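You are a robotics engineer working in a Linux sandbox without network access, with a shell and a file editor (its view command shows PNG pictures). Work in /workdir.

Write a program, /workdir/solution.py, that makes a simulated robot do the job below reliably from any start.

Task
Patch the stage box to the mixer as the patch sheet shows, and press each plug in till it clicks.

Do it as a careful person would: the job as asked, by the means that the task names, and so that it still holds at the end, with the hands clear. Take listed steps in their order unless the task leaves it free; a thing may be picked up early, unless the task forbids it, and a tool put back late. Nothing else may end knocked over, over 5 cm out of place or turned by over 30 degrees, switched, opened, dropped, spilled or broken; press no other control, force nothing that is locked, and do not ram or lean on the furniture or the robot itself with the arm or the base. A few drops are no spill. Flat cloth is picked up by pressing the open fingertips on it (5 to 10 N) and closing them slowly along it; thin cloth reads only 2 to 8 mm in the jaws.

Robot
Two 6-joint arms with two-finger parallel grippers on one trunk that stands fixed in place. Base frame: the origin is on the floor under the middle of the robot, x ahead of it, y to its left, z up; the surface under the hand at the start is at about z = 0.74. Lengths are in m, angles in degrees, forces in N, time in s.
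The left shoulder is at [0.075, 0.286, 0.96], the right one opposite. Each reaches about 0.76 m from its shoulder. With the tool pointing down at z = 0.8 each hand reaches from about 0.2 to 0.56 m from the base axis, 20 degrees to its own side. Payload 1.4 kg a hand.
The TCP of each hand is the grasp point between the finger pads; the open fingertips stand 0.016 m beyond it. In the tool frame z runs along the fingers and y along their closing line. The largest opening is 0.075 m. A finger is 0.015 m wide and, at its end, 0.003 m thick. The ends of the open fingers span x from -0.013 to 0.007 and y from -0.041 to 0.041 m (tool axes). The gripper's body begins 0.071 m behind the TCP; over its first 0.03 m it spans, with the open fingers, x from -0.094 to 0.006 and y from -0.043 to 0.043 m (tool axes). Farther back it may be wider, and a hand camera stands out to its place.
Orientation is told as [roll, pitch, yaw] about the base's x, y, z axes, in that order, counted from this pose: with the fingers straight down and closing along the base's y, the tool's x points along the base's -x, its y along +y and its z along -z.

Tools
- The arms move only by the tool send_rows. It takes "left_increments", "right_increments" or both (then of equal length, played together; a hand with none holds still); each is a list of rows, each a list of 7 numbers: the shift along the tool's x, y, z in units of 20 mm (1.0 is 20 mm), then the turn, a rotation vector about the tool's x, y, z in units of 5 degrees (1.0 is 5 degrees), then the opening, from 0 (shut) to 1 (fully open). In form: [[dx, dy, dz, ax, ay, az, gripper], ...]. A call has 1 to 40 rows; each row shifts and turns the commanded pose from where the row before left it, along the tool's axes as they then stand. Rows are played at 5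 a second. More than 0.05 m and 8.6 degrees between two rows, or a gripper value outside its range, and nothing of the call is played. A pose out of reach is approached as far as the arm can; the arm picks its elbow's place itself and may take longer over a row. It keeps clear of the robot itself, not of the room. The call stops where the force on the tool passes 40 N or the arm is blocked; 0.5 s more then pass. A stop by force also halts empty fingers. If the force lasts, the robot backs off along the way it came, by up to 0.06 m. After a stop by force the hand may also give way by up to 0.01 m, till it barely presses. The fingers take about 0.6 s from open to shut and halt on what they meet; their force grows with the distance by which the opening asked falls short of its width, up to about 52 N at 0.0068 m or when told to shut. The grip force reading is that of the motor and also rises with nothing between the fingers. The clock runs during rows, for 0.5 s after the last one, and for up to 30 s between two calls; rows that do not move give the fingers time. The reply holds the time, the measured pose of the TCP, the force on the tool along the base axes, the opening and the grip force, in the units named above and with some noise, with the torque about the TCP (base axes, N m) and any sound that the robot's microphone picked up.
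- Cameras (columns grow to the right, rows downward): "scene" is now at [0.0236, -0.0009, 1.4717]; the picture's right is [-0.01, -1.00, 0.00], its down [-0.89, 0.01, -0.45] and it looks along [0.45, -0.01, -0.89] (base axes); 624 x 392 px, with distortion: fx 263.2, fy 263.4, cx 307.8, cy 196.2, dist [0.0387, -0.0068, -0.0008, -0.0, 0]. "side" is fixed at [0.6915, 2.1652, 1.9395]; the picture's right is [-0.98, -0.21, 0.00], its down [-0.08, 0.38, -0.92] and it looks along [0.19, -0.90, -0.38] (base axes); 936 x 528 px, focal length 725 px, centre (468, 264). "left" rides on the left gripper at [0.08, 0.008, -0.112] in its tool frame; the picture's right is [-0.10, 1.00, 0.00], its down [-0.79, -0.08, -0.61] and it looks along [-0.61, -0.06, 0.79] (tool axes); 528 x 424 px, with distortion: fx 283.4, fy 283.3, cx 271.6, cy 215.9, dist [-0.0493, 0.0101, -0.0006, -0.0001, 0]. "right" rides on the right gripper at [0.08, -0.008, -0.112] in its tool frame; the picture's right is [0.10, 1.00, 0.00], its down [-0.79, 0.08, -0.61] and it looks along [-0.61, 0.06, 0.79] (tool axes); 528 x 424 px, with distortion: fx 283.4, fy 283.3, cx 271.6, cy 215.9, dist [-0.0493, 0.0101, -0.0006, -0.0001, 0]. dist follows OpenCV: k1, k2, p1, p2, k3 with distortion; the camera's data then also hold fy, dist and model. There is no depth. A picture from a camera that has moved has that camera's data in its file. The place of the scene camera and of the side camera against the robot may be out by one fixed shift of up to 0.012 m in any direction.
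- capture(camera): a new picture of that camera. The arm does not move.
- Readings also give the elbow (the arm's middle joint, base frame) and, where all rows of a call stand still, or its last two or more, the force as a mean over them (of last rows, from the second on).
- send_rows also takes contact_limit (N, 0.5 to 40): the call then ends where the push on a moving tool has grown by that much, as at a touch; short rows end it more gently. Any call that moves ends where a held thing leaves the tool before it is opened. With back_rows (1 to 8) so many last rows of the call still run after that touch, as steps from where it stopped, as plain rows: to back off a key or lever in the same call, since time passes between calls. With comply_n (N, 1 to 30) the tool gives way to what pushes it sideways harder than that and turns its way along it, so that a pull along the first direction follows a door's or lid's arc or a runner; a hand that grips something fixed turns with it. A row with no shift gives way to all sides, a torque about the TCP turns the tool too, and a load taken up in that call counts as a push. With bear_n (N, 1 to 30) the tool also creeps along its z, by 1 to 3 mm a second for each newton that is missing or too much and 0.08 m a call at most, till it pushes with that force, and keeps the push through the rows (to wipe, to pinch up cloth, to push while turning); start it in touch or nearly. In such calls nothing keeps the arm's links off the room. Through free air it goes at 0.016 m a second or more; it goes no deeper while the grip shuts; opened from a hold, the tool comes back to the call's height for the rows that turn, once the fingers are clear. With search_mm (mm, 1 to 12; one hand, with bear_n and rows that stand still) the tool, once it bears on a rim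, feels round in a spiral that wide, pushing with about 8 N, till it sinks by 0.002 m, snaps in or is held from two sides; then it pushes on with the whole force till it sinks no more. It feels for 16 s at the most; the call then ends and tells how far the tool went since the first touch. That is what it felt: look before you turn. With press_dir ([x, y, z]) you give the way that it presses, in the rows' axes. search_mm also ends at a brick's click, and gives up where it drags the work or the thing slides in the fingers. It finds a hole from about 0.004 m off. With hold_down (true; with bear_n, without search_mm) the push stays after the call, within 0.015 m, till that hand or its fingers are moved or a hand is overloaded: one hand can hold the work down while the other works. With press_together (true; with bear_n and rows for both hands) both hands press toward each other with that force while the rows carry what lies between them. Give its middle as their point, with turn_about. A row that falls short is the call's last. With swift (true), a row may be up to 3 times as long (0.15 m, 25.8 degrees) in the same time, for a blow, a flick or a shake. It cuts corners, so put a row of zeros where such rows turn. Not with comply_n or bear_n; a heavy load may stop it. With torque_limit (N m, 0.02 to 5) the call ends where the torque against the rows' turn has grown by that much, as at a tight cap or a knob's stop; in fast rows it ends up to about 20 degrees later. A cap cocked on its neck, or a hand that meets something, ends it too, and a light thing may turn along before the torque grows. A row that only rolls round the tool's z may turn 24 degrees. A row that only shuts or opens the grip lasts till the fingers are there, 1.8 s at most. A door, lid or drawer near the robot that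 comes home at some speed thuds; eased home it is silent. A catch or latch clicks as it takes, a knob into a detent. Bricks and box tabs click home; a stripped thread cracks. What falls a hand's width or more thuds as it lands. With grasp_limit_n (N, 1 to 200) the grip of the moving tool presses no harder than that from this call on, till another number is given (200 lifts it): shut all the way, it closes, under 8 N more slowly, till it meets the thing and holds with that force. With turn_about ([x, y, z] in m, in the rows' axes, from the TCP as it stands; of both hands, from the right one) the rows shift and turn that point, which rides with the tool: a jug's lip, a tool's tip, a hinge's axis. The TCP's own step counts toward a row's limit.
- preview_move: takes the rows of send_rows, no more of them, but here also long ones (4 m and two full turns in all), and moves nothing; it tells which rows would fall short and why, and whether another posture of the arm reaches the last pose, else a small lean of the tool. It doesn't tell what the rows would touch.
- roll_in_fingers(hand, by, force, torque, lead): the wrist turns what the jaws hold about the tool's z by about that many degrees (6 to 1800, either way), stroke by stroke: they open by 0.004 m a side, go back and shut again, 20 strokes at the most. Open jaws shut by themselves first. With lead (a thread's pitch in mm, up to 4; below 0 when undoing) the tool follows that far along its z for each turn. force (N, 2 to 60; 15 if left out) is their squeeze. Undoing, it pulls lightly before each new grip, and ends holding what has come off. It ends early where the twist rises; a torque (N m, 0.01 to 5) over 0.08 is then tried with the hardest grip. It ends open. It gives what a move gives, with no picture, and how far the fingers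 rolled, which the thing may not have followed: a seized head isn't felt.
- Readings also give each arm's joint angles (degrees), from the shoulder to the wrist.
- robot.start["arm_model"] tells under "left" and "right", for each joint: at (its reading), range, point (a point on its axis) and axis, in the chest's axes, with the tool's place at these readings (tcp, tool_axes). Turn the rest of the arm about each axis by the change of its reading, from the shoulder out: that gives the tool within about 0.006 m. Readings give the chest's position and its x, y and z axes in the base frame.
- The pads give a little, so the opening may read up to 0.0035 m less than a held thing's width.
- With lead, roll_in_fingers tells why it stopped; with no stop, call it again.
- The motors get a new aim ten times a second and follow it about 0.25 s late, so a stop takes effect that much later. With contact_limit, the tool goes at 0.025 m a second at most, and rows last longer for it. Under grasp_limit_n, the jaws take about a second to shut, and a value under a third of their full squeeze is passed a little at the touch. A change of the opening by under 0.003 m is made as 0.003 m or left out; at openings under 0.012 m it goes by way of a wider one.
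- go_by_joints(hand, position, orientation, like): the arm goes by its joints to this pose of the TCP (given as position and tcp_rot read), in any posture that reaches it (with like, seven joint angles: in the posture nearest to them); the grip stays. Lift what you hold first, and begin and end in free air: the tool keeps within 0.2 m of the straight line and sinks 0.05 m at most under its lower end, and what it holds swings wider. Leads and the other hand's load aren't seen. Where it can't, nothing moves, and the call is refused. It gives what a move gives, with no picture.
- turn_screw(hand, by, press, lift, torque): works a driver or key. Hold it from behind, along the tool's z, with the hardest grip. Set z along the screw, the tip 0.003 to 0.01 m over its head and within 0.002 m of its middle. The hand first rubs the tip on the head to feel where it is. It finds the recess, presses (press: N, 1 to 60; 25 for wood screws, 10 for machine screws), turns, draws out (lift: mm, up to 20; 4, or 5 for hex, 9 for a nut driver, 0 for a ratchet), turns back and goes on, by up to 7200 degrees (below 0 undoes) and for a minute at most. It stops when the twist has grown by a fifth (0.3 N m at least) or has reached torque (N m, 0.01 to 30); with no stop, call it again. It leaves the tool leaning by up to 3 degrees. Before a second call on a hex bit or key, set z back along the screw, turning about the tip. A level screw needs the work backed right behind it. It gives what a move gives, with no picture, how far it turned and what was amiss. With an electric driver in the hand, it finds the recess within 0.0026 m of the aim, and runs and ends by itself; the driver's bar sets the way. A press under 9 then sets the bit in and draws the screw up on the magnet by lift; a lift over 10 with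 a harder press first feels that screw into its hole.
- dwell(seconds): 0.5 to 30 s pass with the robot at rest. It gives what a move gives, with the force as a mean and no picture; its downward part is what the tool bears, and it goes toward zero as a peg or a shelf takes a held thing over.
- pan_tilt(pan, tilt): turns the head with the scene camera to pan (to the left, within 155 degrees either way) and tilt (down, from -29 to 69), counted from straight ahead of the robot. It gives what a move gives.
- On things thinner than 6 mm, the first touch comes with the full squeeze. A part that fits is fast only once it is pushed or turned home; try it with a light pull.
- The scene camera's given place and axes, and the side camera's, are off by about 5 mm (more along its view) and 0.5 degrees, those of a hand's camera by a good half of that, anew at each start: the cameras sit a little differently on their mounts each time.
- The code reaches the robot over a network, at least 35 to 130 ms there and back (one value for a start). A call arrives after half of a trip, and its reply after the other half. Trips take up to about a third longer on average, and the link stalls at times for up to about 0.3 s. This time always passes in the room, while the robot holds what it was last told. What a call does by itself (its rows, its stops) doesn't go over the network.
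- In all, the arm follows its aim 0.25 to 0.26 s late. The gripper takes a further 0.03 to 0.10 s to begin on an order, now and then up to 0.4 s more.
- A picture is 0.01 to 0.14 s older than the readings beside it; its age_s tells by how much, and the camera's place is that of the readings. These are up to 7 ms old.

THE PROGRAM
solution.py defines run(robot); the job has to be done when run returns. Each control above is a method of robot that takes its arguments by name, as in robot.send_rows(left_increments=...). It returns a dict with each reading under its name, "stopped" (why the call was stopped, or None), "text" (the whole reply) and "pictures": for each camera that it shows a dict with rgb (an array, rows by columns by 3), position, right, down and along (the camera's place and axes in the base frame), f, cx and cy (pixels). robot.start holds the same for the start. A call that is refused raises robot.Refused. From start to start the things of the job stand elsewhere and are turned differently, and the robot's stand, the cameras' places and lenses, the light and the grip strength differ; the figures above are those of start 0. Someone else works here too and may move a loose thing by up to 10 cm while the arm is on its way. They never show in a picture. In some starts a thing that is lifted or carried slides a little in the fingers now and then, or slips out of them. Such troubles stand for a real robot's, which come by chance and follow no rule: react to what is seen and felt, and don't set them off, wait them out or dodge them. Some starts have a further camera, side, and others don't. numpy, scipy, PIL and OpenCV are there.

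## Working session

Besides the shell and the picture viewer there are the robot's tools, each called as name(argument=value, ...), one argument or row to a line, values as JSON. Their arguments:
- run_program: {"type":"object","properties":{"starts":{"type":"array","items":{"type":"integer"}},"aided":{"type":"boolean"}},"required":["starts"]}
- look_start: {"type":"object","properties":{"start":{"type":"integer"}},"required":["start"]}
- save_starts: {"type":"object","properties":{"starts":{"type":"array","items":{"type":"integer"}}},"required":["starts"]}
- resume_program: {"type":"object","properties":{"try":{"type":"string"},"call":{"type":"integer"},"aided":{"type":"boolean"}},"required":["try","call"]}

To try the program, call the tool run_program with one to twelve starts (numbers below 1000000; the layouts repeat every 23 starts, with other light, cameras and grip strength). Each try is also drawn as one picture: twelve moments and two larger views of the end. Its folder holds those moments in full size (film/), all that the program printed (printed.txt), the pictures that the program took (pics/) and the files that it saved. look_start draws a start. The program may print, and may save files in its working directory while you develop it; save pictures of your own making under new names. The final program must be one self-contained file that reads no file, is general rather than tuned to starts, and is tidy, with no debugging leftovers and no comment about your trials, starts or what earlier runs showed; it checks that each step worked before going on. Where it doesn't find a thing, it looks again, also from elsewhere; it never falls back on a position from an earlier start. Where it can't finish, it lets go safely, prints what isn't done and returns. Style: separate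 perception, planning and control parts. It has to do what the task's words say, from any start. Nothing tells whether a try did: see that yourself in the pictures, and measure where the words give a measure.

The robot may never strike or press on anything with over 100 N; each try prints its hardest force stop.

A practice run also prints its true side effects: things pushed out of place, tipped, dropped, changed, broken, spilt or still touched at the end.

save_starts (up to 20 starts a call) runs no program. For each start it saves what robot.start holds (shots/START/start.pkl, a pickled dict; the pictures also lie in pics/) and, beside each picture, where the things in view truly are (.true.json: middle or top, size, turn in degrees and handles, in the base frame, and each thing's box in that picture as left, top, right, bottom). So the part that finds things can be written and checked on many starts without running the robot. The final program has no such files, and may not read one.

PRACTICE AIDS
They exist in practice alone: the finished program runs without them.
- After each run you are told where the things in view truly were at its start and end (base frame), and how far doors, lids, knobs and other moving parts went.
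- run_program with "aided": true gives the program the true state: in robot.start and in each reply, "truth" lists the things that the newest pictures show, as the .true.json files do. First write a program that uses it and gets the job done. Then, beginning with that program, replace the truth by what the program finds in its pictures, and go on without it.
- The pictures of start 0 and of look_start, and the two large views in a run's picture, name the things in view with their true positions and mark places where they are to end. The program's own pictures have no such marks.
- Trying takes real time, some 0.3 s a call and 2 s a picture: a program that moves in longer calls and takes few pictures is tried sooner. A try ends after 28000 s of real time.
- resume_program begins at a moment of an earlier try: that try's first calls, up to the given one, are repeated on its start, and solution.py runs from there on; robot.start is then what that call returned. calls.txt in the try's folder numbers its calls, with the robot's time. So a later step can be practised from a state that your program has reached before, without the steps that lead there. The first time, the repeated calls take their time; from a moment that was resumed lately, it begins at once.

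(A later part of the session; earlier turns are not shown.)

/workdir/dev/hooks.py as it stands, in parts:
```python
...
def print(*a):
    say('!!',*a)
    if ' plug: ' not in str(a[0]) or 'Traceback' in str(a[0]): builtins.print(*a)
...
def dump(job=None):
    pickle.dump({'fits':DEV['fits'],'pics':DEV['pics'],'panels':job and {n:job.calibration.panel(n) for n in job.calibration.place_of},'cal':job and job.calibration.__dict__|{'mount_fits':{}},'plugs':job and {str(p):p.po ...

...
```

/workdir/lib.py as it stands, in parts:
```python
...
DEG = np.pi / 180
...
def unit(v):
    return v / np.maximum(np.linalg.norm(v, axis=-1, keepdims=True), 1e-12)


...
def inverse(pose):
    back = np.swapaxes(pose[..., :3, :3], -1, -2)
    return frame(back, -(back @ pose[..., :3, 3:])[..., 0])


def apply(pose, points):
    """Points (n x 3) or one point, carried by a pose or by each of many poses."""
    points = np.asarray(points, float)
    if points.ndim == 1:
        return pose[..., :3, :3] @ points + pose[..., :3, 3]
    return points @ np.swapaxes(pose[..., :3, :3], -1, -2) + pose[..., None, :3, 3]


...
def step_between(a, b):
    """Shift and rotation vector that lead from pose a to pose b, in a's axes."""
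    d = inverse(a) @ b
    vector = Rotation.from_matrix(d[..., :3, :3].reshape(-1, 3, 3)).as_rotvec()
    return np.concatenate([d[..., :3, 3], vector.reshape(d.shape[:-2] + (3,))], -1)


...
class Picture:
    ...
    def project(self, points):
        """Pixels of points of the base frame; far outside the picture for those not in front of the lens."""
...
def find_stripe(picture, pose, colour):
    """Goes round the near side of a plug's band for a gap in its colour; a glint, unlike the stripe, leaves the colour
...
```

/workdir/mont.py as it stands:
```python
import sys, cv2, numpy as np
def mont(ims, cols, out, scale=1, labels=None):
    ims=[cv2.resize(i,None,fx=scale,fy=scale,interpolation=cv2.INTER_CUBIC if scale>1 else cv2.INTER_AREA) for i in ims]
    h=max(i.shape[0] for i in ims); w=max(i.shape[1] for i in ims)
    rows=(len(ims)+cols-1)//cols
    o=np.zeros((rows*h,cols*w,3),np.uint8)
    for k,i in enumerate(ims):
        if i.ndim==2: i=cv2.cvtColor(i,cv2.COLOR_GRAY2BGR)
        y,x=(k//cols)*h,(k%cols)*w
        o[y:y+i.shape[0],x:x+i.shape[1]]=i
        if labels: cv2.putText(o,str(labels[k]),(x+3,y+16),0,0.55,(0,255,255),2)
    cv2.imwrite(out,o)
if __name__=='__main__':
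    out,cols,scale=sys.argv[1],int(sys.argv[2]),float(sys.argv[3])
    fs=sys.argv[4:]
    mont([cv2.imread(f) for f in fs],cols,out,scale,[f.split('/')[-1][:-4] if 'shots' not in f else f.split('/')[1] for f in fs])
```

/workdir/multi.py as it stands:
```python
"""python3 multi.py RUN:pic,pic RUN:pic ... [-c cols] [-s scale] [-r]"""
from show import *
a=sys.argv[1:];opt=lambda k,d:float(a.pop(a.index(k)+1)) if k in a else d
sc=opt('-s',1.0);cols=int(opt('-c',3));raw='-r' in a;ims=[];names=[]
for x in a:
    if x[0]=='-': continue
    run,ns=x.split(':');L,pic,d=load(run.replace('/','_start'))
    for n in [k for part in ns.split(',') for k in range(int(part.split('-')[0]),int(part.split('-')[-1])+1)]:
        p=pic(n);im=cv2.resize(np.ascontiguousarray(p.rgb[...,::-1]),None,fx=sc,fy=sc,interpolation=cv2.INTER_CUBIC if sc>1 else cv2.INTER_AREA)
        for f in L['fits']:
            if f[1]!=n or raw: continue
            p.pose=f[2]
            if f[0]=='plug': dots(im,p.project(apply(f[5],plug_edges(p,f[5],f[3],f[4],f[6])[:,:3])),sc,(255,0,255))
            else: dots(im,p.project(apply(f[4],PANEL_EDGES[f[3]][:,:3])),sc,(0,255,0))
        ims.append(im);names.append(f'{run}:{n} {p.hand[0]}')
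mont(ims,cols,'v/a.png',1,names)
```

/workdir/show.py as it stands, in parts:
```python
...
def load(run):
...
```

View /workdir/v/a.png

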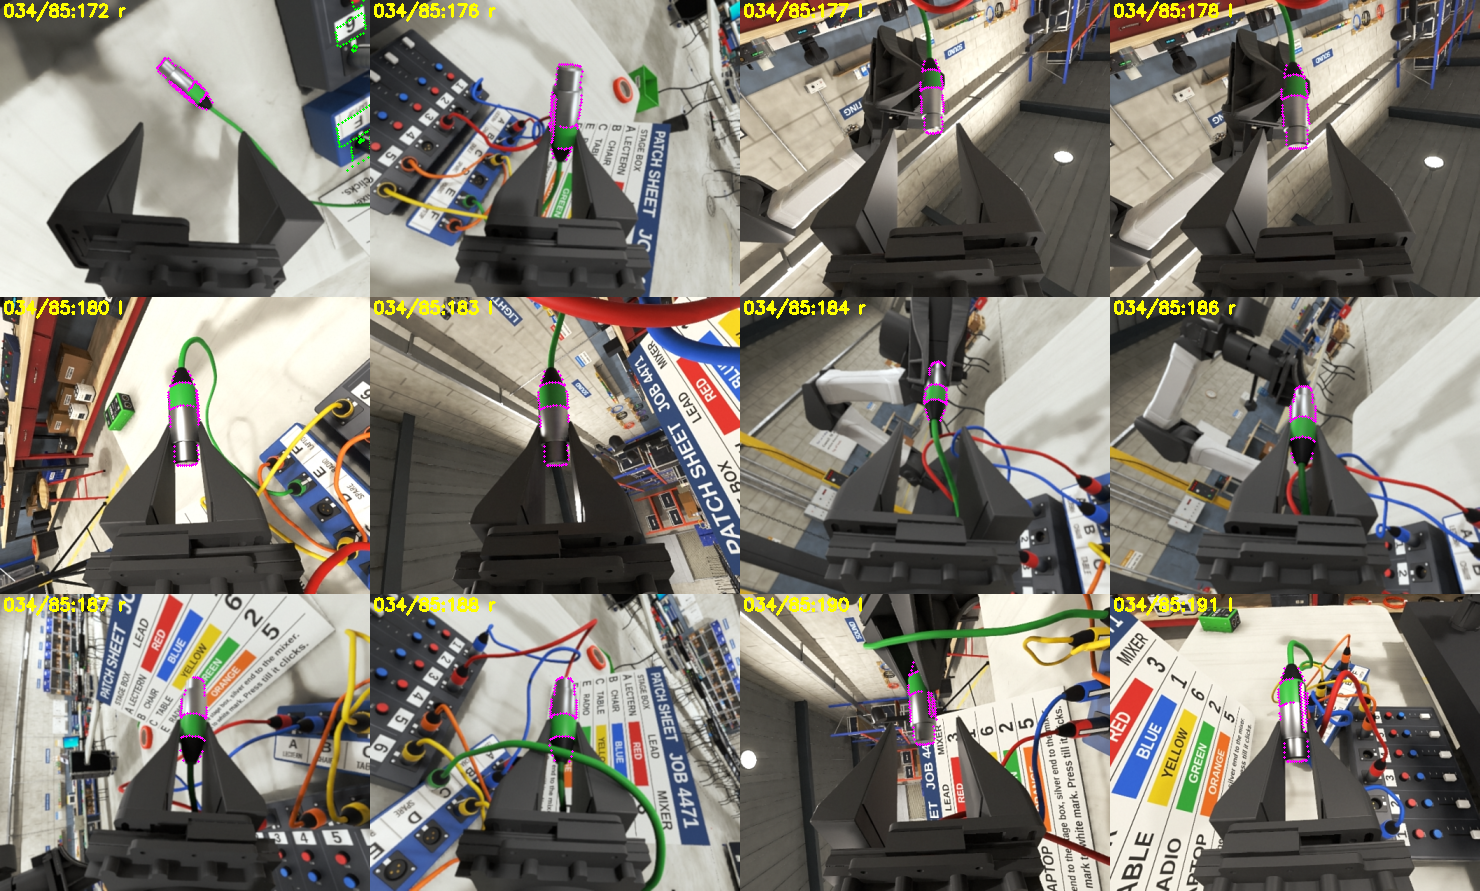

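```bash
cd /workdir && cat > t65.py <<'E'
"""all striped fits: how well is the stripe borne out"""
from show import *
from multiprocessing import Pool
def one(d):
    L,pic,_=load(d[5:]);out=[]
    last={}
    for f in L['fits']:
        if f[0]=='plug': last[f[1],f[3],f[4]]=f
    for f in last.values():
        if not f[6]: continue
        p=pic(f[1]);p.pose=f[2];pose=f[5]
        rolled,clear=find_stripe(p,pose,f[3])
        e=unit(apply(inverse(pose),p.pose[:3,3])-0.02*Z);bear=np.arctan2(-e[1],-e[0])/DEG
        jump=np.nan if f[7] is None else step_between(f[7],pose)[5]/DEG
        c=p.project(apply(pose,0.022*Z));ax=p.project(apply(pose,0.032*Z))-c
        sc=np.linalg.norm(p.project(apply(pose,0.022*Z)+0.01*p.pose[:3,0])-c)/20
        a=unit(ax)*sc;M=np.array([[a[1],a[0],0],[-a[0],a[1],0]]);M[:,2]=c-M[:,:2]@(32,55)
        crop=cv2.warpAffine(np.ascontiguousarray(p.rgb[...,::-1]),M,(64,110),flags=cv2.INTER_CUBIC|cv2.WARP_INVERSE_MAP)
        out.append(dict(run=d[5:],n=f[1],col=f[3],kind=f[4],clear=clear,bear=bear,jump=jump,crop=crop,off=step_between(pose,rolled)[5]/DEG,dist=np.linalg.norm(p.pose[:3,3]-pose[:3,3])))
    return out
if __name__=='__main__':
    R=sum(Pool(2).map(one,sorted(glob.glob('runs/03[24]_*'))),[]);pickle.dump(R,open('/tmp/st.pkl','wb'));print(len(R))
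E
time python3 t65.py; cat > t66.py <<'E'
import pickle,cv2,numpy as np,sys
R=pickle.load(open('/tmp/st.pkl','rb'))
S=sorted([r for r in R if eval(sys.argv[1],dict(r))],key=lambda r:r['clear']);print(len(S));S=S[:126]
T=[]
for r in S:
    t=np.zeros((146,66,3),np.uint8);t[:110,:64]=r['crop']
    for k,s in enumerate(('%s:%d'%(r['run'][9:],r['n']),'c%.2f'%r['clear'],'b%.0f j%.0f'%(r['bear'],r['jump']))): cv2.putText(t,s,(0,120+11*k),0,0.33,(255,255,255),1)
    T.append(t)
T+=[T[0]*0]*(-len(T)%21)
cv2.imwrite('v/a.png',np.vstack([np.hstack(T[i:i+21]) for i in range(0,len(T),21)]))
E
python3 t66.py "abs(jump)>35 and dist<0.25"
```

```text
4278
57
real	0m46.494s
user	1m1.081s
sys	0m3.893s
```

View /workdir/v/a.png

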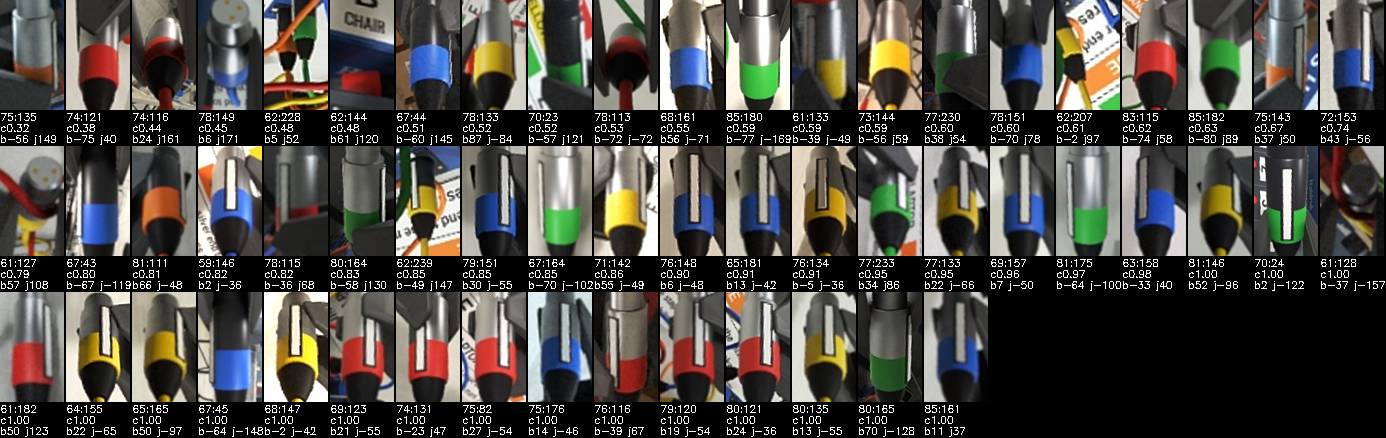

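```bash
cd /workdir && python3 - <<'E'
import pickle,numpy as np
R=pickle.load(open('/tmp/st.pkl','rb'))
b=np.abs([r['bear'] for r in R]);c=np.array([r['clear'] for r in R])
print(np.histogram2d(b,c,[[0,40,52,60,70,180],[0,.3,.5,.7,1.01]])[0])
E
cat src/50_calibration.py; sed -n 818,913p runs/034_start85/log.txt | grep -v "sight \[\| fit .*male share\|settle" | cut -c1-170 | tail -36; python3 multi.py 034/85:204,205,207,210,212,222 -s 0.85 -c 3 -r
```

```text
[[0.000e+00 1.800e+01 1.480e+02 3.467e+03]
 [0.000e+00 3.000e+00 9.000e+00 2.490e+02]
 [0.000e+00 7.000e+00 1.400e+01 1.460e+02]
 [0.000e+00 4.000e+00 2.700e+01 1.480e+02]
 [0.000e+00 2.000e+00 7.000e+00 2.900e+01]]
# ======================================================================================================================
# Perception: where the hands truly are
# ======================================================================================================================

def weight_torques(hand, joints):
    """Rough torques (N m) that the arm's weight puts on its joints."""
    tool, links = arm_links(hand, joints[..., None, :] + 1e-5 * np.eye(7, 6, -1))
    energy = 9.81 * (links[..., 1:, 2] @ (0.6, 0.5, 0.9, 0.75) + 0.35 * tool[..., 2, 3])
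    return (energy[..., :1] - energy[..., 1:]) / 1e-5


class Calibration:
    """The errors of each arm (joint offsets, sag, the camera's seat) and the places of the panels, fitted together to
    all views of the panels. A panel that has been moved gets a new place."""

    SPREADS = np.r_[[2.5 * DEG] * 6, [0.15 * DEG] * 3, [0.5 * DEG] * 3, 2 * MM, 2 * MM, 3.5 * MM, [0.3 * DEG] * 3]

    def __init__(self):
        self.errors = np.zeros((2, 18))
        self.places = np.zeros((0, 4))
        self.place_of = {}
        self.sights = {hand: [] for hand in HANDS}
        self.mount_fits = {}

    def true_joints(self, hand, read, errors=None):
        errors = self.errors[HANDS.index(hand)] if errors is None else errors
        return read + errors[:6] + errors[6:12] * weight_torques(hand, read)

    def read_joints(self, hand, true):
        return 2 * true - self.true_joints(hand, true)

    def mount(self, hand, errors=None):
        return CAMERA_MOUNT[hand] @ step_pose((self.errors[HANDS.index(hand)] if errors is None else errors)[12:])

    def panel(self, name):
        return self._place_poses(self.places)[self.place_of[name]]

    def table(self):
        return np.median(self.places[:, 2]) - PANEL_HEIGHT if len(self.places) else NOMINAL_TABLE

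    @staticmethod
    def _place_poses(places):
        return frame(turn_about(Z, places[:, 3]), places[:, :3])

    def add_sight(self, hand, read, camera, name, fit, moved=False):
        """Takes in a panel's fit, made with the camera at the given pose and the joints as read."""
        if moved or name not in self.place_of:
            self.place_of[name] = len(self.places)
            self.places = np.vstack([self.places, [*fit.pose[:3, 3], np.arctan2(fit.pose[1, 0], fit.pose[0, 0])]])
        play = np.linalg.inv(springs(0.6 * MM, 0.12 * DEG, inverse(fit.pose) @ camera))
        whitening = np.linalg.inv(np.linalg.cholesky(4 * fit.covariance() + play))
        self.sights[hand].append((read, self.place_of[name], inverse(camera) @ fit.pose, whitening))

    def _misfits(self, values):
        """Whitened errors in rows of six: first those of the sights, then those against what is known beforehand."""
        errors, places = values[:36].reshape(2, 18), values[36:].reshape(-1, 4)
        seen, known = [], [errors / self.SPREADS]
        for hand, error in zip(HANDS, errors):
            if self.sights[hand]:
                read, place, sight, whitening = map(np.array, zip(*self.sights[hand]))
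                camera = forward(hand, self.true_joints(hand, read, error)) @ self.mount(hand, error)
                seen.append((whitening @ step_between(camera @ sight, self._place_poses(places)[place])[..., None])[..., 0])
            if hand in self.mount_fits:
                fit = self.mount_fits[hand]
                covariance = 4 * fit.covariance() + np.linalg.inv(springs(0.4 * MM, 0.1 * DEG))
                step = step_between(fit.pose, CAMERA_MOUNT[hand] @ inverse(self.mount(hand, error)))
                known.append(np.linalg.solve(np.linalg.cholesky(covariance), step))
        known += [(places[:1, 2] - NOMINAL_TABLE - PANEL_HEIGHT) / (4 * MM), np.diff(places[:, 2]) / (0.5 * MM)]
        return np.vstack(seen), np.concatenate([part.ravel() for part in known])

    def solve(self, rounds=3):
        """Refits everything; returns how badly each sight fits."""
        values = np.r_[self.errors.ravel(), self.places.ravel()]
        for _ in range(rounds):
            seen, known = self._misfits(values)
            weights = np.r_[np.repeat((1 + (seen ** 2).sum(1) / 25) ** -0.5, 6), np.ones(len(known))]
            misfit = np.r_[seen.ravel(), known]
            jacobian = np.array([np.concatenate([part.ravel() for part in self._misfits(values + 1e-6 * axis)]) - misfit
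                                 for axis in np.eye(len(values))]).T / 1e-6
            values = values - np.linalg.lstsq(jacobian * weights[:, None], misfit * weights, rcond=None)[0]
        self.errors, self.places = values[:36].reshape(2, 18), values[36:].reshape(-1, 4)
        return np.linalg.norm(self._misfits(values)[0], axis=1)


 > find_panel_again ('stage box',) call1677 t2096 cpu153
  add_sight pic212 left stage box s0.69 [602.1 123.6 779.4] NEW PLACE
 pic213 stage box share 0.40 n56/139 [-3.9 -5.3  5.6  0.9 -0.2 -0.5]
 look_into_sockets nothing
 !! green female plug: not home in its socket
 !! blue female plug: not home in its socket
 !! orange female plug: not home in its socket
 !! yellow female plug: not home in its socket
 !! red female plug: not home in its socket
> pick green female plug call1682 t2111 cpu154
 > locate green female plug call1682 t2111 cpu154
   found red female fr0.13 s0.83 n63 sc2.8 st1 [461.7 -17.3 797. ] [-0.  0.  1.]
   found yellow female fr0.13 s0.83 n73 sc3.8 st1 [424.4 -95.5 791.8] [0. 0. 1.]
  scan pic214 rf[461 -16 819] yf[425 -95 814]
  pic214 mixer share 0.99 n250/251 [ 1.  -3.2 -1.  -0.1  0.1 -0.3]
  pic214 stage box share 0.53 n72/134 [ 3.7  1.1  4.3 -0.4 -0.3 -0.5]
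  scan pic215 
  scan pic216 
  scan pic217 
  scan pic218 
  scan pic219 
   found green female fr0.21 s0.77 n49 sc3.0 st1 [ 427.9 -191.1  745.7] [ 0.4  0.9 -0. ]
  scan pic220 gf[ 436 -171  746]
   found yellow female fr0.17 s0.78 n48 sc3.2 st0 [421.2 -91.6 780.4] [-0.   0.1  1. ]
   found green female fr0.27 s0.98 n52 sc3.5 st1 [ 427.1 -192.7  748.2] [ 0.4  0.9 -0.1]
  scan pic221 yf[421 -90 802] gf[ 435 -172  747]
  pic221 mixer share 0.00 n0/0 [0. 0. 0. 0. 0. 0.]
  pic221 stage box share 0.42 n12/30 [-2.5  1.3 -0.3 -0.5 -1.4  0.3]
 picks ['6.0 right N-0 b105 f80 o29', '6.0 right N7 b114 f80 o38']
 follow lag [ 6.  -0.4  7.9] F [-0.6 -2.6  4.4]
 follow lag [ 6.8 -0.6  5.8] F [ 0.2 -1.   3. ]
 follow lag [ 7.  -1.   5.2] F [ 0.2 -1.   5.2]
 follow lag [-5.4  0.  -8.6] F [ 0.3  0.6 -1.6]
 study_grasp right N-2 b107 f102 w17.2
> put_down green female plug call1718 t2179 cpu175
 follow FAILED lag [20.1 -3.4  4.3 -0.9 -4.4 -1. ] right miss [  7.1 -30.3  -5.   -0.6   5.4  21.8] goal [ 387.8 -193.5  801.7] q [ 14.7  19.  127.3  22.2  70.7 -82. ] no
```

View /workdir/v/a.png

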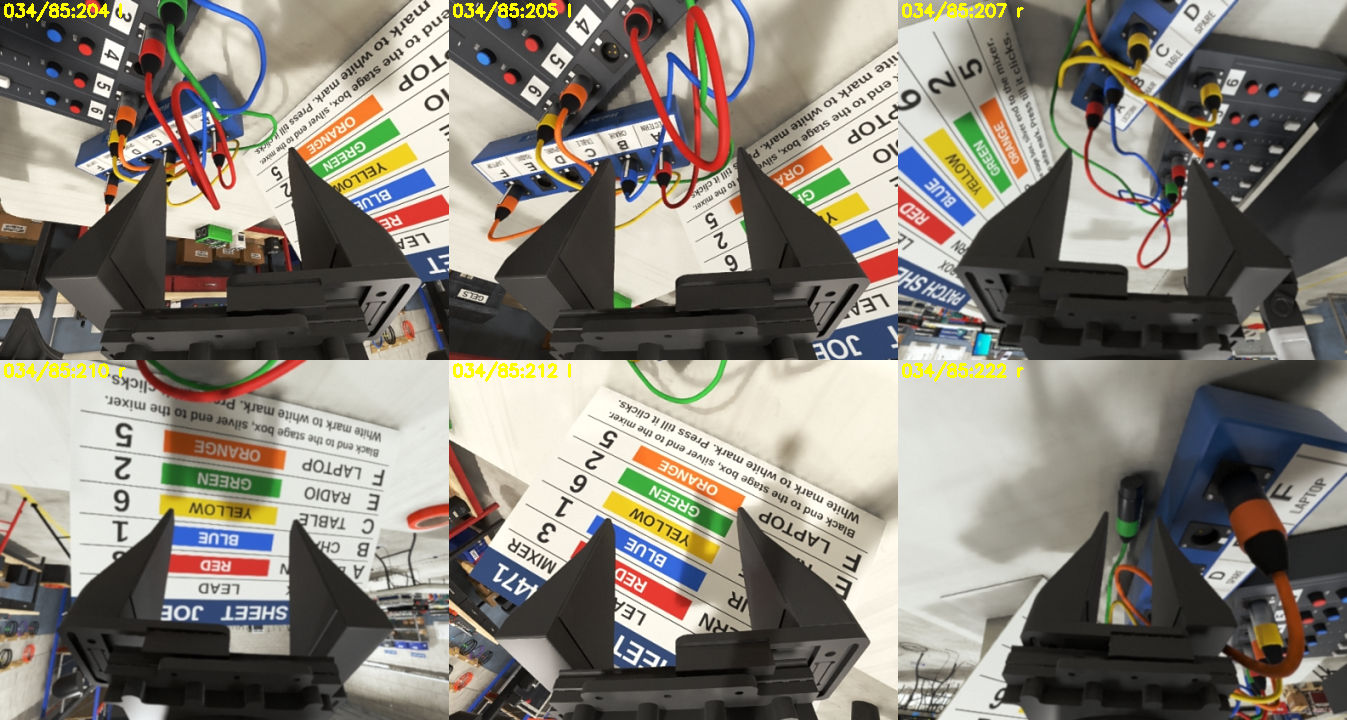

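```bash
cd /workdir && wc -l src/* && cat src/00_head.py src/10_geometry.py src/12_gripper.py src/20_picture.py
```

```text
    40 src/00_head.py
   137 src/10_geometry.py
    65 src/12_gripper.py
   248 src/20_picture.py
   123 src/30_panels.py
   302 src/35_plugs.py
    74 src/40_sheet.py
    84 src/50_calibration.py
   238 src/60_space.py
   352 src/65_grasps.py
   152 src/70_control.py
   743 src/80_job.py
  2558 total
"""Patches the stage box to the mixer as the patch sheet shows.

The arms calibrate themselves on the two panels and the sheet is read. Each plug is then picked off the table,
passed from hand to hand until one hand holds its rear end the right way round, lined up over its socket by that
hand's camera and pressed home. Lengths are in metres and angles in radians, unless a name says otherwise.
"""
from collections import namedtuple
from contextlib import suppress
from copy import copy
from functools import lru_cache

import cv2
import numpy as np
from scipy.spatial import ConvexHull
from scipy.spatial.transform import Rotation

HANDS = ("left", "right")
OTHER = {"left": "right", "right": "left"}
SIDE = {"left": 1, "right": -1}
MM = 0.001
DEG = np.pi / 180
X, Y, Z = np.eye(3)


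class Trouble(Exception):
    """A step did not work out."""


class PanelMoved(Trouble):
    """A panel was not seen in its place."""


class HeldUp(Trouble):
    """Something held an arm back on its way."""

    def __init__(self, hand):
        super().__init__(f"the {hand} arm was held up on its way")
        self.hand = hand


# ======================================================================================================================
# Geometry and kinematics
# ======================================================================================================================

def unit(v):
    return v / np.maximum(np.linalg.norm(v, axis=-1, keepdims=True), 1e-12)


def turn(vector):
    """Rotation matrices of rotation vectors."""
    vector = np.asarray(vector, float)
    return Rotation.from_rotvec(vector.reshape(-1, 3)).as_matrix().reshape(vector.shape[:-1] + (3, 3))


def turn_about(axis, angle):
    return turn(np.asarray(angle, float)[..., None] * axis)


def frame(rotation=np.eye(3), position=(0, 0, 0)):
    """Poses as 4 x 4 matrices."""
    rotation, position = np.asarray(rotation, float), np.asarray(position, float)
    pose = np.zeros(np.broadcast_shapes(rotation.shape[:-2], position.shape[:-1]) + (4, 4))
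    pose[..., :3, :3], pose[..., :3, 3], pose[..., 3, 3] = rotation, position, 1
    return pose


def shift(x=0.0, y=0.0, z=0.0):
    return frame(position=(x, y, z))


def inverse(pose):
    back = np.swapaxes(pose[..., :3, :3], -1, -2)
    return frame(back, -(back @ pose[..., :3, 3:])[..., 0])


def apply(pose, points):
    """Points (n x 3) or one point, carried by a pose or by each of many poses."""
    points = np.asarray(points, float)
    if points.ndim == 1:
        return pose[..., :3, :3] @ points + pose[..., :3, 3]
    return points @ np.swapaxes(pose[..., :3, :3], -1, -2) + pose[..., None, :3, 3]


def step_pose(step):
    """The pose of a shift and a rotation vector."""
    step = np.asarray(step, float)
    return frame(turn(step[..., 3:6]), step[..., :3])


def step_between(a, b):
    """Shift and rotation vector that lead from pose a to pose b, in a's axes."""
    d = inverse(a) @ b
    vector = Rotation.from_matrix(d[..., :3, :3].reshape(-1, 3, 3)).as_rotvec()
    return np.concatenate([d[..., :3, 3], vector.reshape(d.shape[:-2] + (3,))], -1)


def separation(a, b):
    """Distance and angle between poses."""
    step = step_between(a, b)
    return np.linalg.norm(step[..., :3], axis=-1), np.linalg.norm(step[..., 3:], axis=-1)


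def straight_path(a, b, count):
    """Poses evenly spaced from a (left out) to b."""
    share = np.arange(1, count + 1)[:, None] / count
    step = step_between(a, b)
    return a @ step_pose(share * step)


def facing(direction):
    """A rotation whose z axis is the given direction."""
    across = unit(np.cross(direction, X if abs(direction[0]) < 0.8 else Y))
    return np.c_[np.cross(across, direction), across, direction]


def tool_rotation(roll=0.0, pitch=0.0, yaw=0.0):
    """The tool's axes for an orientation as the robot tells it, in degrees."""
    return Rotation.from_euler("xyz", [roll, pitch, yaw], degrees=True).as_matrix() @ np.diag([-1.0, 1, -1])


JOINT_LOW = np.array([-148, -88, 2, -88, 2, -118]) * DEG
JOINT_HIGH = np.array([173, 118, 175, 88, 178, 118]) * DEG
SHOULDER_OUT, UPPER_ARM, FOREARM, ELBOW_RISE, WRIST_LINK = 0.02, 0.264, 0.245, 0.06, 0.074
TCP_FROM_WRIST = np.array([0.044, 0, 0.166])


def arm_base(hand):
    return np.array([0.06, 0.3 * SIDE[hand], 0.96])


def arm_links(hand, joints):
    """Tool pose and the points shoulder, elbow, forearm's root, forearm's end and wrist, for joint angles (... x 6)."""
    side = SIDE[hand]
    q = np.moveaxis(np.asarray(joints, float), -1, 0)
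    swing = turn_about(Z, -side * q[0])
    upper = swing @ turn_about(Y, q[1])
    fore = upper @ turn_about(Y, q[2] - np.pi / 2)
    link = fore @ turn_about(Y, q[3])
    rotation = link @ turn_about(Z, side * (q[4] - np.pi / 2)) @ turn_about(X, -side * q[5]) @ turn(Y * np.pi / 2)
    shoulder = arm_base(hand) + SHOULDER_OUT * swing[..., 0]
    elbow = shoulder + UPPER_ARM * upper[..., 2]
    root = elbow + ELBOW_RISE * fore[..., 2]
    end = root + FOREARM * fore[..., 0]
    wrist = end + WRIST_LINK * link[..., 0]
    return frame(rotation, wrist + rotation @ TCP_FROM_WRIST), np.stack([shoulder, elbow, root, end, wrist], -2)


def forward(hand, joints):
    return arm_links(hand, joints)[0]


def solve_joints(hand, pose):
    """Joint angles for tool poses, and the margin (as an angle) to the nearest joint limit or to the stretched arm."""
    side = SIDE[hand]
    wrist = pose[..., :3, 3] - pose[..., :3, :3] @ TCP_FROM_WRIST - arm_base(hand)
    swing = np.arctan2(wrist[..., 1], wrist[..., 0])
    cos, sin = np.cos(swing)[..., None], np.sin(swing)[..., None]
    out = cos * pose[..., 0, :3] + sin * pose[..., 1, :3]
    across = cos * pose[..., 1, :3] - sin * pose[..., 0, :3]
    up = pose[..., 2, :3]
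    dip = np.arctan2(-up[..., 2], out[..., 2])
    dip = np.where(dip < -2, dip + 2 * np.pi, dip)
    normal = np.sin(dip)[..., None] * out + np.cos(dip)[..., None] * up
    roll = np.arctan2(normal[..., 1], -normal[..., 0])
    reach = np.hypot(wrist[..., 0], wrist[..., 1]) - WRIST_LINK * np.cos(dip) - SHOULDER_OUT
    rise = wrist[..., 2] + WRIST_LINK * np.sin(dip)
    fore, span = np.hypot(FOREARM, ELBOW_RISE), np.maximum(np.hypot(reach, rise), 1e-6)
    inner = np.arccos(np.clip((UPPER_ARM ** 2 + fore ** 2 - span ** 2) / (2 * UPPER_ARM * fore), -1, 1))
    lift = np.arccos(np.clip((UPPER_ARM ** 2 + span ** 2 - fore ** 2) / (2 * UPPER_ARM * span), -1, 1))
    shoulder = np.pi / 2 - np.arctan2(rise, reach) - lift
    elbow = np.pi - inner + np.arctan2(ELBOW_RISE, FOREARM)
    joints = np.stack([-side * swing, shoulder, elbow, dip - shoulder - elbow + np.pi / 2,
                       np.pi / 2 + side * np.arcsin(np.clip(across[..., 2], -1, 1)), -side * roll], -1)
    margin = np.minimum(joints - JOINT_LOW, JOINT_HIGH - joints).min(-1)
    return joints, np.minimum(margin, (UPPER_ARM + fore - span) * (0.5 * DEG / MM))


class Solid:
    """A convex solid: its bounding planes, and points on its edges."""

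    def __init__(self, corners, spacing=0.02):
        corners = np.asarray(corners, float)
        hull = ConvexHull(corners)
        self.planes = np.unique(hull.equations.round(5), axis=0)
        touching = np.abs(corners @ self.planes[:, :3].T + self.planes[:, 3]) < 1e-4
        lines = [(a, b) for i, a in enumerate(corners) for j, b in enumerate(corners[:i])
                 if (touching[i] & touching[j]).sum() >= 2]
        self.points = np.vstack([corners] + [np.linspace(a, b, 2 + int(np.linalg.norm(b - a) / spacing))[1:-1]
                                             for a, b in lines])

    def gap(self, points):
        """A lower bound on the distance of points from the solid, negative inside."""
        return (points @ self.planes[:, :3].T + self.planes[:, 3]).max(-1)


def box_corners(x, y, z):
    return np.array([(a, b, c) for a in x for b in y for c in z], float)


FULL_OPENING = 75 * MM
FINGERTIP = 16 * MM
CAMERA_MOUNT = {"left": step_pose([0.08018, 0.00765, -0.11135, -0.49633, -0.54757, 1.60148]),
                "right": step_pose([0.08079, -0.00806, -0.11138, -0.53319, -0.48375, 1.41534])}
FINGER_SECTIONS = [((-4, 7), (0, 2.5), (16,)), ((-29, 7), (0.5, 7.5), (-12,)), ((-61, 7), (2, 22), (-47,)),
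                   ((-86, 7), (3, 24), (-66,))]


@lru_cache(maxsize=None)
def gripper_solids(hand, millimetres):
    """Fingers, body and camera of a gripper in its tool frame, for an opening in whole millimetres."""
    sections = [box_corners(*section) + millimetres / 2 * Y for section in FINGER_SECTIONS]
    parts = [np.vstack(part) * (1, side, 1) for side in (-1, 1) for part in (sections[:2], sections[1:])]
    parts += [box_corners((-94, 7), (-50, 50), (-86, -64)), box_corners((-80, -8), (-36, 36), (-160, -86))]
    solids = [Solid(part * MM, 0.012 if k in (0, 2) else 0.02) for k, part in enumerate(parts)]
    camera = apply(CAMERA_MOUNT[hand], box_corners((-14, 14), (-14, 14), (-26, 2)) * MM)
    stalk = box_corners((-10, 80), (-5, 5), (-128, -116)) * MM + 8 * MM * SIDE[hand] * Y
    return solids + [Solid(stalk), Solid(camera)]


def gripper_gap(hand, opening, points):
    """How far points, given in the tool frame, are from the gripper."""
    return np.min([solid.gap(points) for solid in gripper_solids(hand, round(opening / MM))], 0)


@lru_cache(maxsize=None)
def gripper_planes(hand, millimetres):
    """The planes of a gripper's solids in one array; those with fewer planes repeat some."""
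    solids = gripper_solids(hand, millimetres)
    return np.array([np.resize(solid.planes, (max(len(solid.planes) for solid in solids), 4)) for solid in solids])


def gripper_hides(hand, opening, eye, points, margin):
    """Whether the gripper, grown by a margin, lies between the eye and each point; all in the tool frame."""
    planes = gripper_planes(hand, round(opening / MM))
    start = planes[..., :3] @ eye + planes[..., 3] - margin
    apart = start.max(1) > 14 * MM
    rate = planes[apart, :, :3] @ (points - eye).T
    crossing = -start[apart, :, None] / np.where(np.abs(rate) < 1e-9, 1e-9, rate)
    enter = np.maximum(np.where(rate < 0, crossing, 0).max(1), 0)
    return (enter < np.minimum(np.where(rate >= 0, crossing, 1).min(1), 1)).any(0)


# ======================================================================================================================
# Perception: pictures and edge fitting
# ======================================================================================================================

GRAY = np.ones(3) / 3
HUES = {"red": (-20, 12), "orange": (12, 35), "yellow": (35, 75), "green": (85, 165), "blue": (195, 250)}
COLOUR_MIXES = {"red": (1.2, -0.8, -0.4), "orange": (1.1, -0.2, -0.9), "yellow": (0.6, 0.6, -1.2),
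                "green": (-1, 2, -1), "blue": (-1.1, -0.5, 1.6)}


class Picture:
    """One camera picture. `pose` is the camera's, and `grippers` lists hand, tool pose and opening of each hand."""

    def __init__(self, data):
        self.rgb = np.asarray(data["rgb"])[..., :3]
        self.height, self.width = self.rgb.shape[:2]
        self.focal = np.array([data["f"], data.get("fy", data["f"])], float)
        self.centre = np.array([data["cx"], data["cy"]], float)
        self.distortion = np.array(data.get("dist", np.zeros(5)), float)
        u, _, v = np.linalg.svd(np.c_[data["right"], data["down"], data["along"]])
        self.pose = frame(u @ v, data["position"])
        self.grippers = []
        light = (self.rgb.astype(np.float32) / 255) ** 2.2
        self.light = cv2.GaussianBlur(light / self._white(light), (0, 0), 0.6)
        self.tones = np.minimum(self.light, 1.2) ** 0.45
        self._shades = {}

    @staticmethod
    def _white(light):
        """The colour of white. Most of any view is grey or white, so the median hue of what is not burnt out tells it."""
        pixels = light[::4, ::4].reshape(-1, 3)
        top = pixels.max(1)
        usable = pixels[(top > 0.02) & (top < 0.93)]
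        if len(usable) < 50:
            return np.ones(3, np.float32)
        cast = np.median(usable / usable.mean(1, keepdims=True), 0)
        return (cast * max(np.percentile(top / cast.max(), 90), 0.2)).astype(np.float32)

    def shade(self, colour):
        """An image of how far each pixel has a lead's colour, with its brightness, its darkest channel, and whether it
        is on a cord of another colour. Blue cords are not told there, as the stage box is blue too."""
        if colour not in self._shades:
            hue, saturation, value = cv2.split(cv2.cvtColor(self.tones, cv2.COLOR_RGB2HSV))
            vivid = np.clip((saturation - 0.28) / 0.2, 0, 1) * np.clip((value - 0.1) / 0.08, 0, 1)
            low, high = HUES[colour]
            foreign = (vivid > 0.7) & ((hue - low + 6) % 360 > high - low + 12) & ((hue + 20) % 360 < 185)
            foreign = cv2.dilate(cv2.erode(foreign.astype(np.float32), np.ones((3, 3))), np.ones((7, 7)))
            self._shades[colour] = np.dstack([vivid * ((hue - low) % 360 < high - low), value, self.tones.min(2), foreign])
        return self._shades[colour]

    def under_cords(self, points, own_colour="blue"):
        return self.sample(self.project(points), self.shade(own_colour))[..., 3] > 0.5

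    def shows(self, points, margin=1.0 * MM):
        """Which points are in view and not behind a gripper."""
        seen = self.inside(self.project(points), 3)
        for hand, tool, opening in self.grippers:
            back = inverse(tool)
            seen &= ~gripper_hides(hand, opening, apply(back, self.pose[:3, 3]), apply(back, points), margin)
        return seen

    def off_ray(self, pixel, point):
        """How far a point is from the line of sight through a pixel."""
        return np.linalg.norm(np.cross(point - self.pose[:3, 3], self.rays([pixel])[0]))

    def project(self, points):
        """Pixels of points of the base frame; far outside the picture for those not in front of the lens."""
        local = (points - self.pose[:3, 3]) @ self.pose[:3, :3]
        depth = np.maximum(local[..., 2], 1e-6)
        x, y = np.clip(local[..., 0] / depth, -2, 2), np.clip(local[..., 1] / depth, -2, 2)
        k1, k2, p1, p2, k3 = self.distortion
        r2 = x * x + y * y
        gain = 1 + r2 * (k1 + r2 * (k2 + r2 * k3))
        pixels = np.stack([x * gain + 2 * p1 * x * y + p2 * (r2 + 2 * x * x),
                           y * gain + p1 * (r2 + 2 * y * y) + 2 * p2 * x * y], -1) * self.focal + self.centre
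        return np.where(((local[..., 2] > 0.01) & (r2 < 2.5))[..., None], pixels, -1000.0)

    def rays(self, pixels):
        """Unit directions in the base frame through pixels (n x 2)."""
        matrix = np.array([[self.focal[0], 0, self.centre[0]], [0, self.focal[1], self.centre[1]], [0, 0, 1]])
        flat = cv2.undistortPoints(np.asarray(pixels, float).reshape(-1, 1, 2), matrix, self.distortion)[:, 0]
        return unit(np.c_[flat, np.ones(len(flat))]) @ self.pose[:3, :3].T

    def on_level(self, pixels, height):
        """Where the rays through pixels meet a level plane."""
        rays, eye = self.rays(pixels), self.pose[:3, 3]
        return eye + rays * ((height - eye[2]) / np.minimum(rays[:, 2], -1e-3))[:, None]

    def inside(self, pixels, margin=1):
        return ((pixels[..., 0] >= margin) & (pixels[..., 0] <= self.width - 1 - margin)
                & (pixels[..., 1] >= margin) & (pixels[..., 1] <= self.height - 1 - margin))

    def sample(self, pixels, image=None, method=cv2.INTER_LINEAR):
        image = self.light if image is None else image
        flat = pixels.reshape(-1, 2).astype(np.float32)
        width = min(len(flat), 4096)
        padded = np.resize(flat, (-(-len(flat) // width), width, 2))
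        values = cv2.remap(image, padded, None, method).reshape((-1,) + image.shape[2:])
        return values[:len(flat)].reshape(pixels.shape[:-1] + image.shape[2:])

    def flatten(self, pose, x_range, y_range, pitch, image=None):
        """The plane z = 0 of a pose as an image, x upward and y to the left, and the mask of what is in view."""
        x = np.arange(x_range[1], x_range[0], -pitch) - pitch / 2
        y = np.arange(y_range[1], y_range[0], -pitch) - pitch / 2
        pixels = self.project(pose[:3, 3] + x[:, None, None] * pose[:3, 0] + y[None, :, None] * pose[:3, 1])
        return self.sample(pixels, image), self.inside(pixels)


class Edges:
    """Points on the edges of a model: their tangent, the way to the brighter side, the colour mix in which that side
    is brighter, a weight, and whether either side may be the brighter one."""

    def __init__(self):
        self.parts = []

    def add(self, points, tangent, brighter, mix=GRAY, weight=1.0, either=False):
        points = np.atleast_2d(points)
        columns = [np.broadcast_to(np.asarray(c, float), points.shape) for c in (points, tangent, brighter, mix)]
        self.parts.append(np.hstack(columns + [np.broadcast_to([weight, either], (len(points), 2))]))

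    def add_line(self, a, b, spacing, brighter, **more):
        a, b = np.asarray(a, float), np.asarray(b, float)
        count = max(1, round(np.linalg.norm(b - a) / spacing))
        self.add(a + ((np.arange(count) + 0.5) / count)[:, None] * (b - a), unit(b - a), brighter, **more)

    def add_rectangle(self, middle, along, across, spacing, bright=True, **more):
        """A rectangle of half sides `along` and `across`, brighter or darker than its surroundings."""
        for out, side in ((along, across), (-along, across), (across, along), (-across, along)):
            short = side - 1.0 * MM * unit(side)
            self.add_line(middle + out - short, middle + out + short, spacing, unit(out) * (-1 if bright else 1), **more)

    def add_circle(self, middle, radius, count, bright=True, **more):
        out = ring(np.arange(count) * 2 * np.pi / count)
        self.add(middle + radius * out, np.cross(Z, out), -out if bright else out, **more)

    def table(self):
        return np.vstack(self.parts)


def ring(angles):
    return np.stack([np.cos(angles), np.sin(angles), np.zeros_like(angles)], -1)


def find_edges(picture, pose, edges, reach):
    """Looks for each model edge along its normal in the picture.

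    Returns the normals, how far along them (in pixels) the edges were found, and weights (0: not found).
    """
    points = apply(pose, edges[:, :3])
    pixels = picture.project(points)
    tangent = unit(picture.project(points + 1e-4 * edges[:, 3:6] @ pose[:3, :3].T) - pixels)
    normal = np.c_[tangent[:, 1], -tangent[:, 0]]
    brighter = picture.project(points + 1e-4 * edges[:, 6:9] @ pose[:3, :3].T) - pixels
    normal *= np.where((brighter * normal).sum(1) < 0, -1, 1)[:, None]
    offsets = np.arange(-reach - 1.5, reach + 1.51, 0.5)
    line = pixels[:, None] + offsets[:, None] * normal[:, None]
    light = sum(picture.sample(line + k * tangent[:, None], method=cv2.INTER_CUBIC) for k in (-0.7, 0.7)) / 2
    profile = (light * edges[:, None, 9:12]).sum(-1)
    slope, offsets = profile[:, 2:] - profile[:, :-2], offsets[1:-1]
    slope = np.where(edges[:, 13:14] > 0, np.abs(slope), slope)
    contrast = slope / np.sqrt(np.maximum(light.max(-1)[:, 1:-1], 0) + 0.02)
    peak = (slope[:, 1:-1] >= slope[:, :-2]) & (slope[:, 1:-1] > slope[:, 2:])
    merit = peak * np.minimum(contrast[:, 1:-1], 0.25) * np.exp(-(offsets[1:-1] / reach) ** 2)
    rows, best = np.arange(len(edges)), merit.argmax(1) + 1
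    before, at, after = (slope[rows, best + k] for k in (-1, 0, 1))
    found = offsets[best] + 0.25 * (before - after) / np.minimum(before - 2 * at + after, -1e-9)
    weight = np.clip((contrast[rows, best] - 0.02) / 0.08, 0, 1) * (merit.max(1) > 0)
    return normal, found, weight * edges[:, 12] * picture.inside(pixels, reach + 2)


class Fit:
    """A fitted pose, its information matrix (for a shift and a turn in its own axes), and how many of the model's
    edges in view were found."""

    def __init__(self, pose, information, count, expected):
        self.pose, self.information, self.count, self.expected = pose, information, count, expected
        self.share = count / max(expected, 1)
        self.merit = count - 0.6 * (expected - count)

    def covariance(self):
        return np.linalg.inv(self.information + np.diag([1.0] * 3 + [0.1] * 3))


def fit_pose(picture, model, pose, stiffness, reaches, prior=None):
    """Fits the pose of a model to its edges in a picture.

    `model(pose)` gives the edges to look for. The pose is drawn toward `prior` (else toward where it starts) with the
    information matrix `stiffness`. Bright areas spread a little in a picture, which is fitted too.
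    """
    prior = pose if prior is None else prior
    usual_spread = spread = 0.1
    for reach in reaches:
        edges = model(pose)
        if len(edges) < 12:
            return Fit(pose, np.zeros((6, 6)), 0.0, 0.0)
        normal, found, weight = find_edges(picture, pose, edges, reach)
        target = picture.project(apply(pose, edges[:, :3])) + found[:, None] * normal
        signed = 1.0 * (edges[:, 13] == 0)
        for _ in range(3):
            points = apply(pose, edges[:, :3])
            pixels = picture.project(points + 1e-5 * np.r_[np.zeros((1, 3)), pose[:3, :3].T][:, None])
            error = ((pixels[0] - target) * normal).sum(1) - spread * signed
            slope = ((pixels[1:] - pixels[0]) * normal).sum(2).T / 1e-5
            jacobian = np.c_[slope, np.cross(edges[:, :3], slope), -signed]
            trust = weight / (1 + (error / (0.15 + 0.15 * reach)) ** 2) / 0.4 ** 2
            data = jacobian.T @ (jacobian * trust[:, None]) + np.diag([0] * 6 + [0.15 ** -2])
            pull = jacobian.T @ (error * trust) + np.r_[stiffness @ step_between(prior, pose),
                                                        (spread - usual_spread) * 0.15 ** -2]
            step = -np.linalg.solve(data + np.pad(stiffness, (0, 1)), pull)
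            pose, spread = pose @ step_pose(step[:6]), spread + step[6]
    matched = edges[(weight > 0.2 * edges[:, 12]) & (np.abs(error) < 0.9), 12].sum()
    return Fit(pose, data[:6, :6] - np.outer(data[6, :6], data[6, :6]) / data[6, 6], matched, edges[:, 12].sum())


def springs(shifts, turns, about=np.eye(4)):
    """Information matrix of a pose known to within these shifts and turns along the axes of `about`, a frame given in
    the pose's own frame."""
    back = about[:3, :3].T
    carry = np.zeros((6, 6))
    carry[:3, :3] = carry[3:, 3:] = back
    carry[:3, 3:] = back @ np.cross(np.eye(3), about[:3, 3]).T
    spreads = np.r_[np.broadcast_to(shifts, 3), np.broadcast_to(turns, 3)]
    return carry.T @ np.diag(spreads ** -2.0) @ carry


def finger_edges():
    """The outline of the fully open fingers as the hand's own camera sees it."""
    edges = Edges()
    for side in (-1, 1):
        end, tip, kink, shoulder, back, root = (np.array([
            (7, 1, 14.5), (7, 2.5, 16), (7, 7.5, -12.3), (7, 21.8, -46.5), (-18.6, 0, -1), (-45, 1.8, -30.4)
        ]) * MM + FULL_OPENING / 2 * Y) * (1, side, 1)
        edges.add(end, Y, Z, weight=3)
        for a, b, outward in ((tip, kink, 1), (kink, shoulder, 1), (back, root, -1)):
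            edges.add_line(a + 0.1 * (b - a), b - 0.1 * (b - a), 3 * MM, outward * side * Y)
    return edges.table()


def fit_mount(hand, pictures):
    """Fits the camera's pose on its gripper to the open fingers, in the mean of some pictures."""
    mean = copy(pictures[0])
    mean.light, mean.pose = np.mean([picture.light for picture in pictures], 0), CAMERA_MOUNT[hand]
    edges, stiffness = finger_edges(), springs(5 * MM, 0.25 * DEG, mean.pose)
    starts = mean.pose @ frame(position=box_corners(*[(-4 * MM, 4 * MM)] * 3)) @ inverse(mean.pose)
    return max((fit_pose(mean, lambda _: edges, start, stiffness, (12, 8, 5, 3, 2, 2), np.eye(4)) for start in starts),
               key=lambda fit: fit.count)
```

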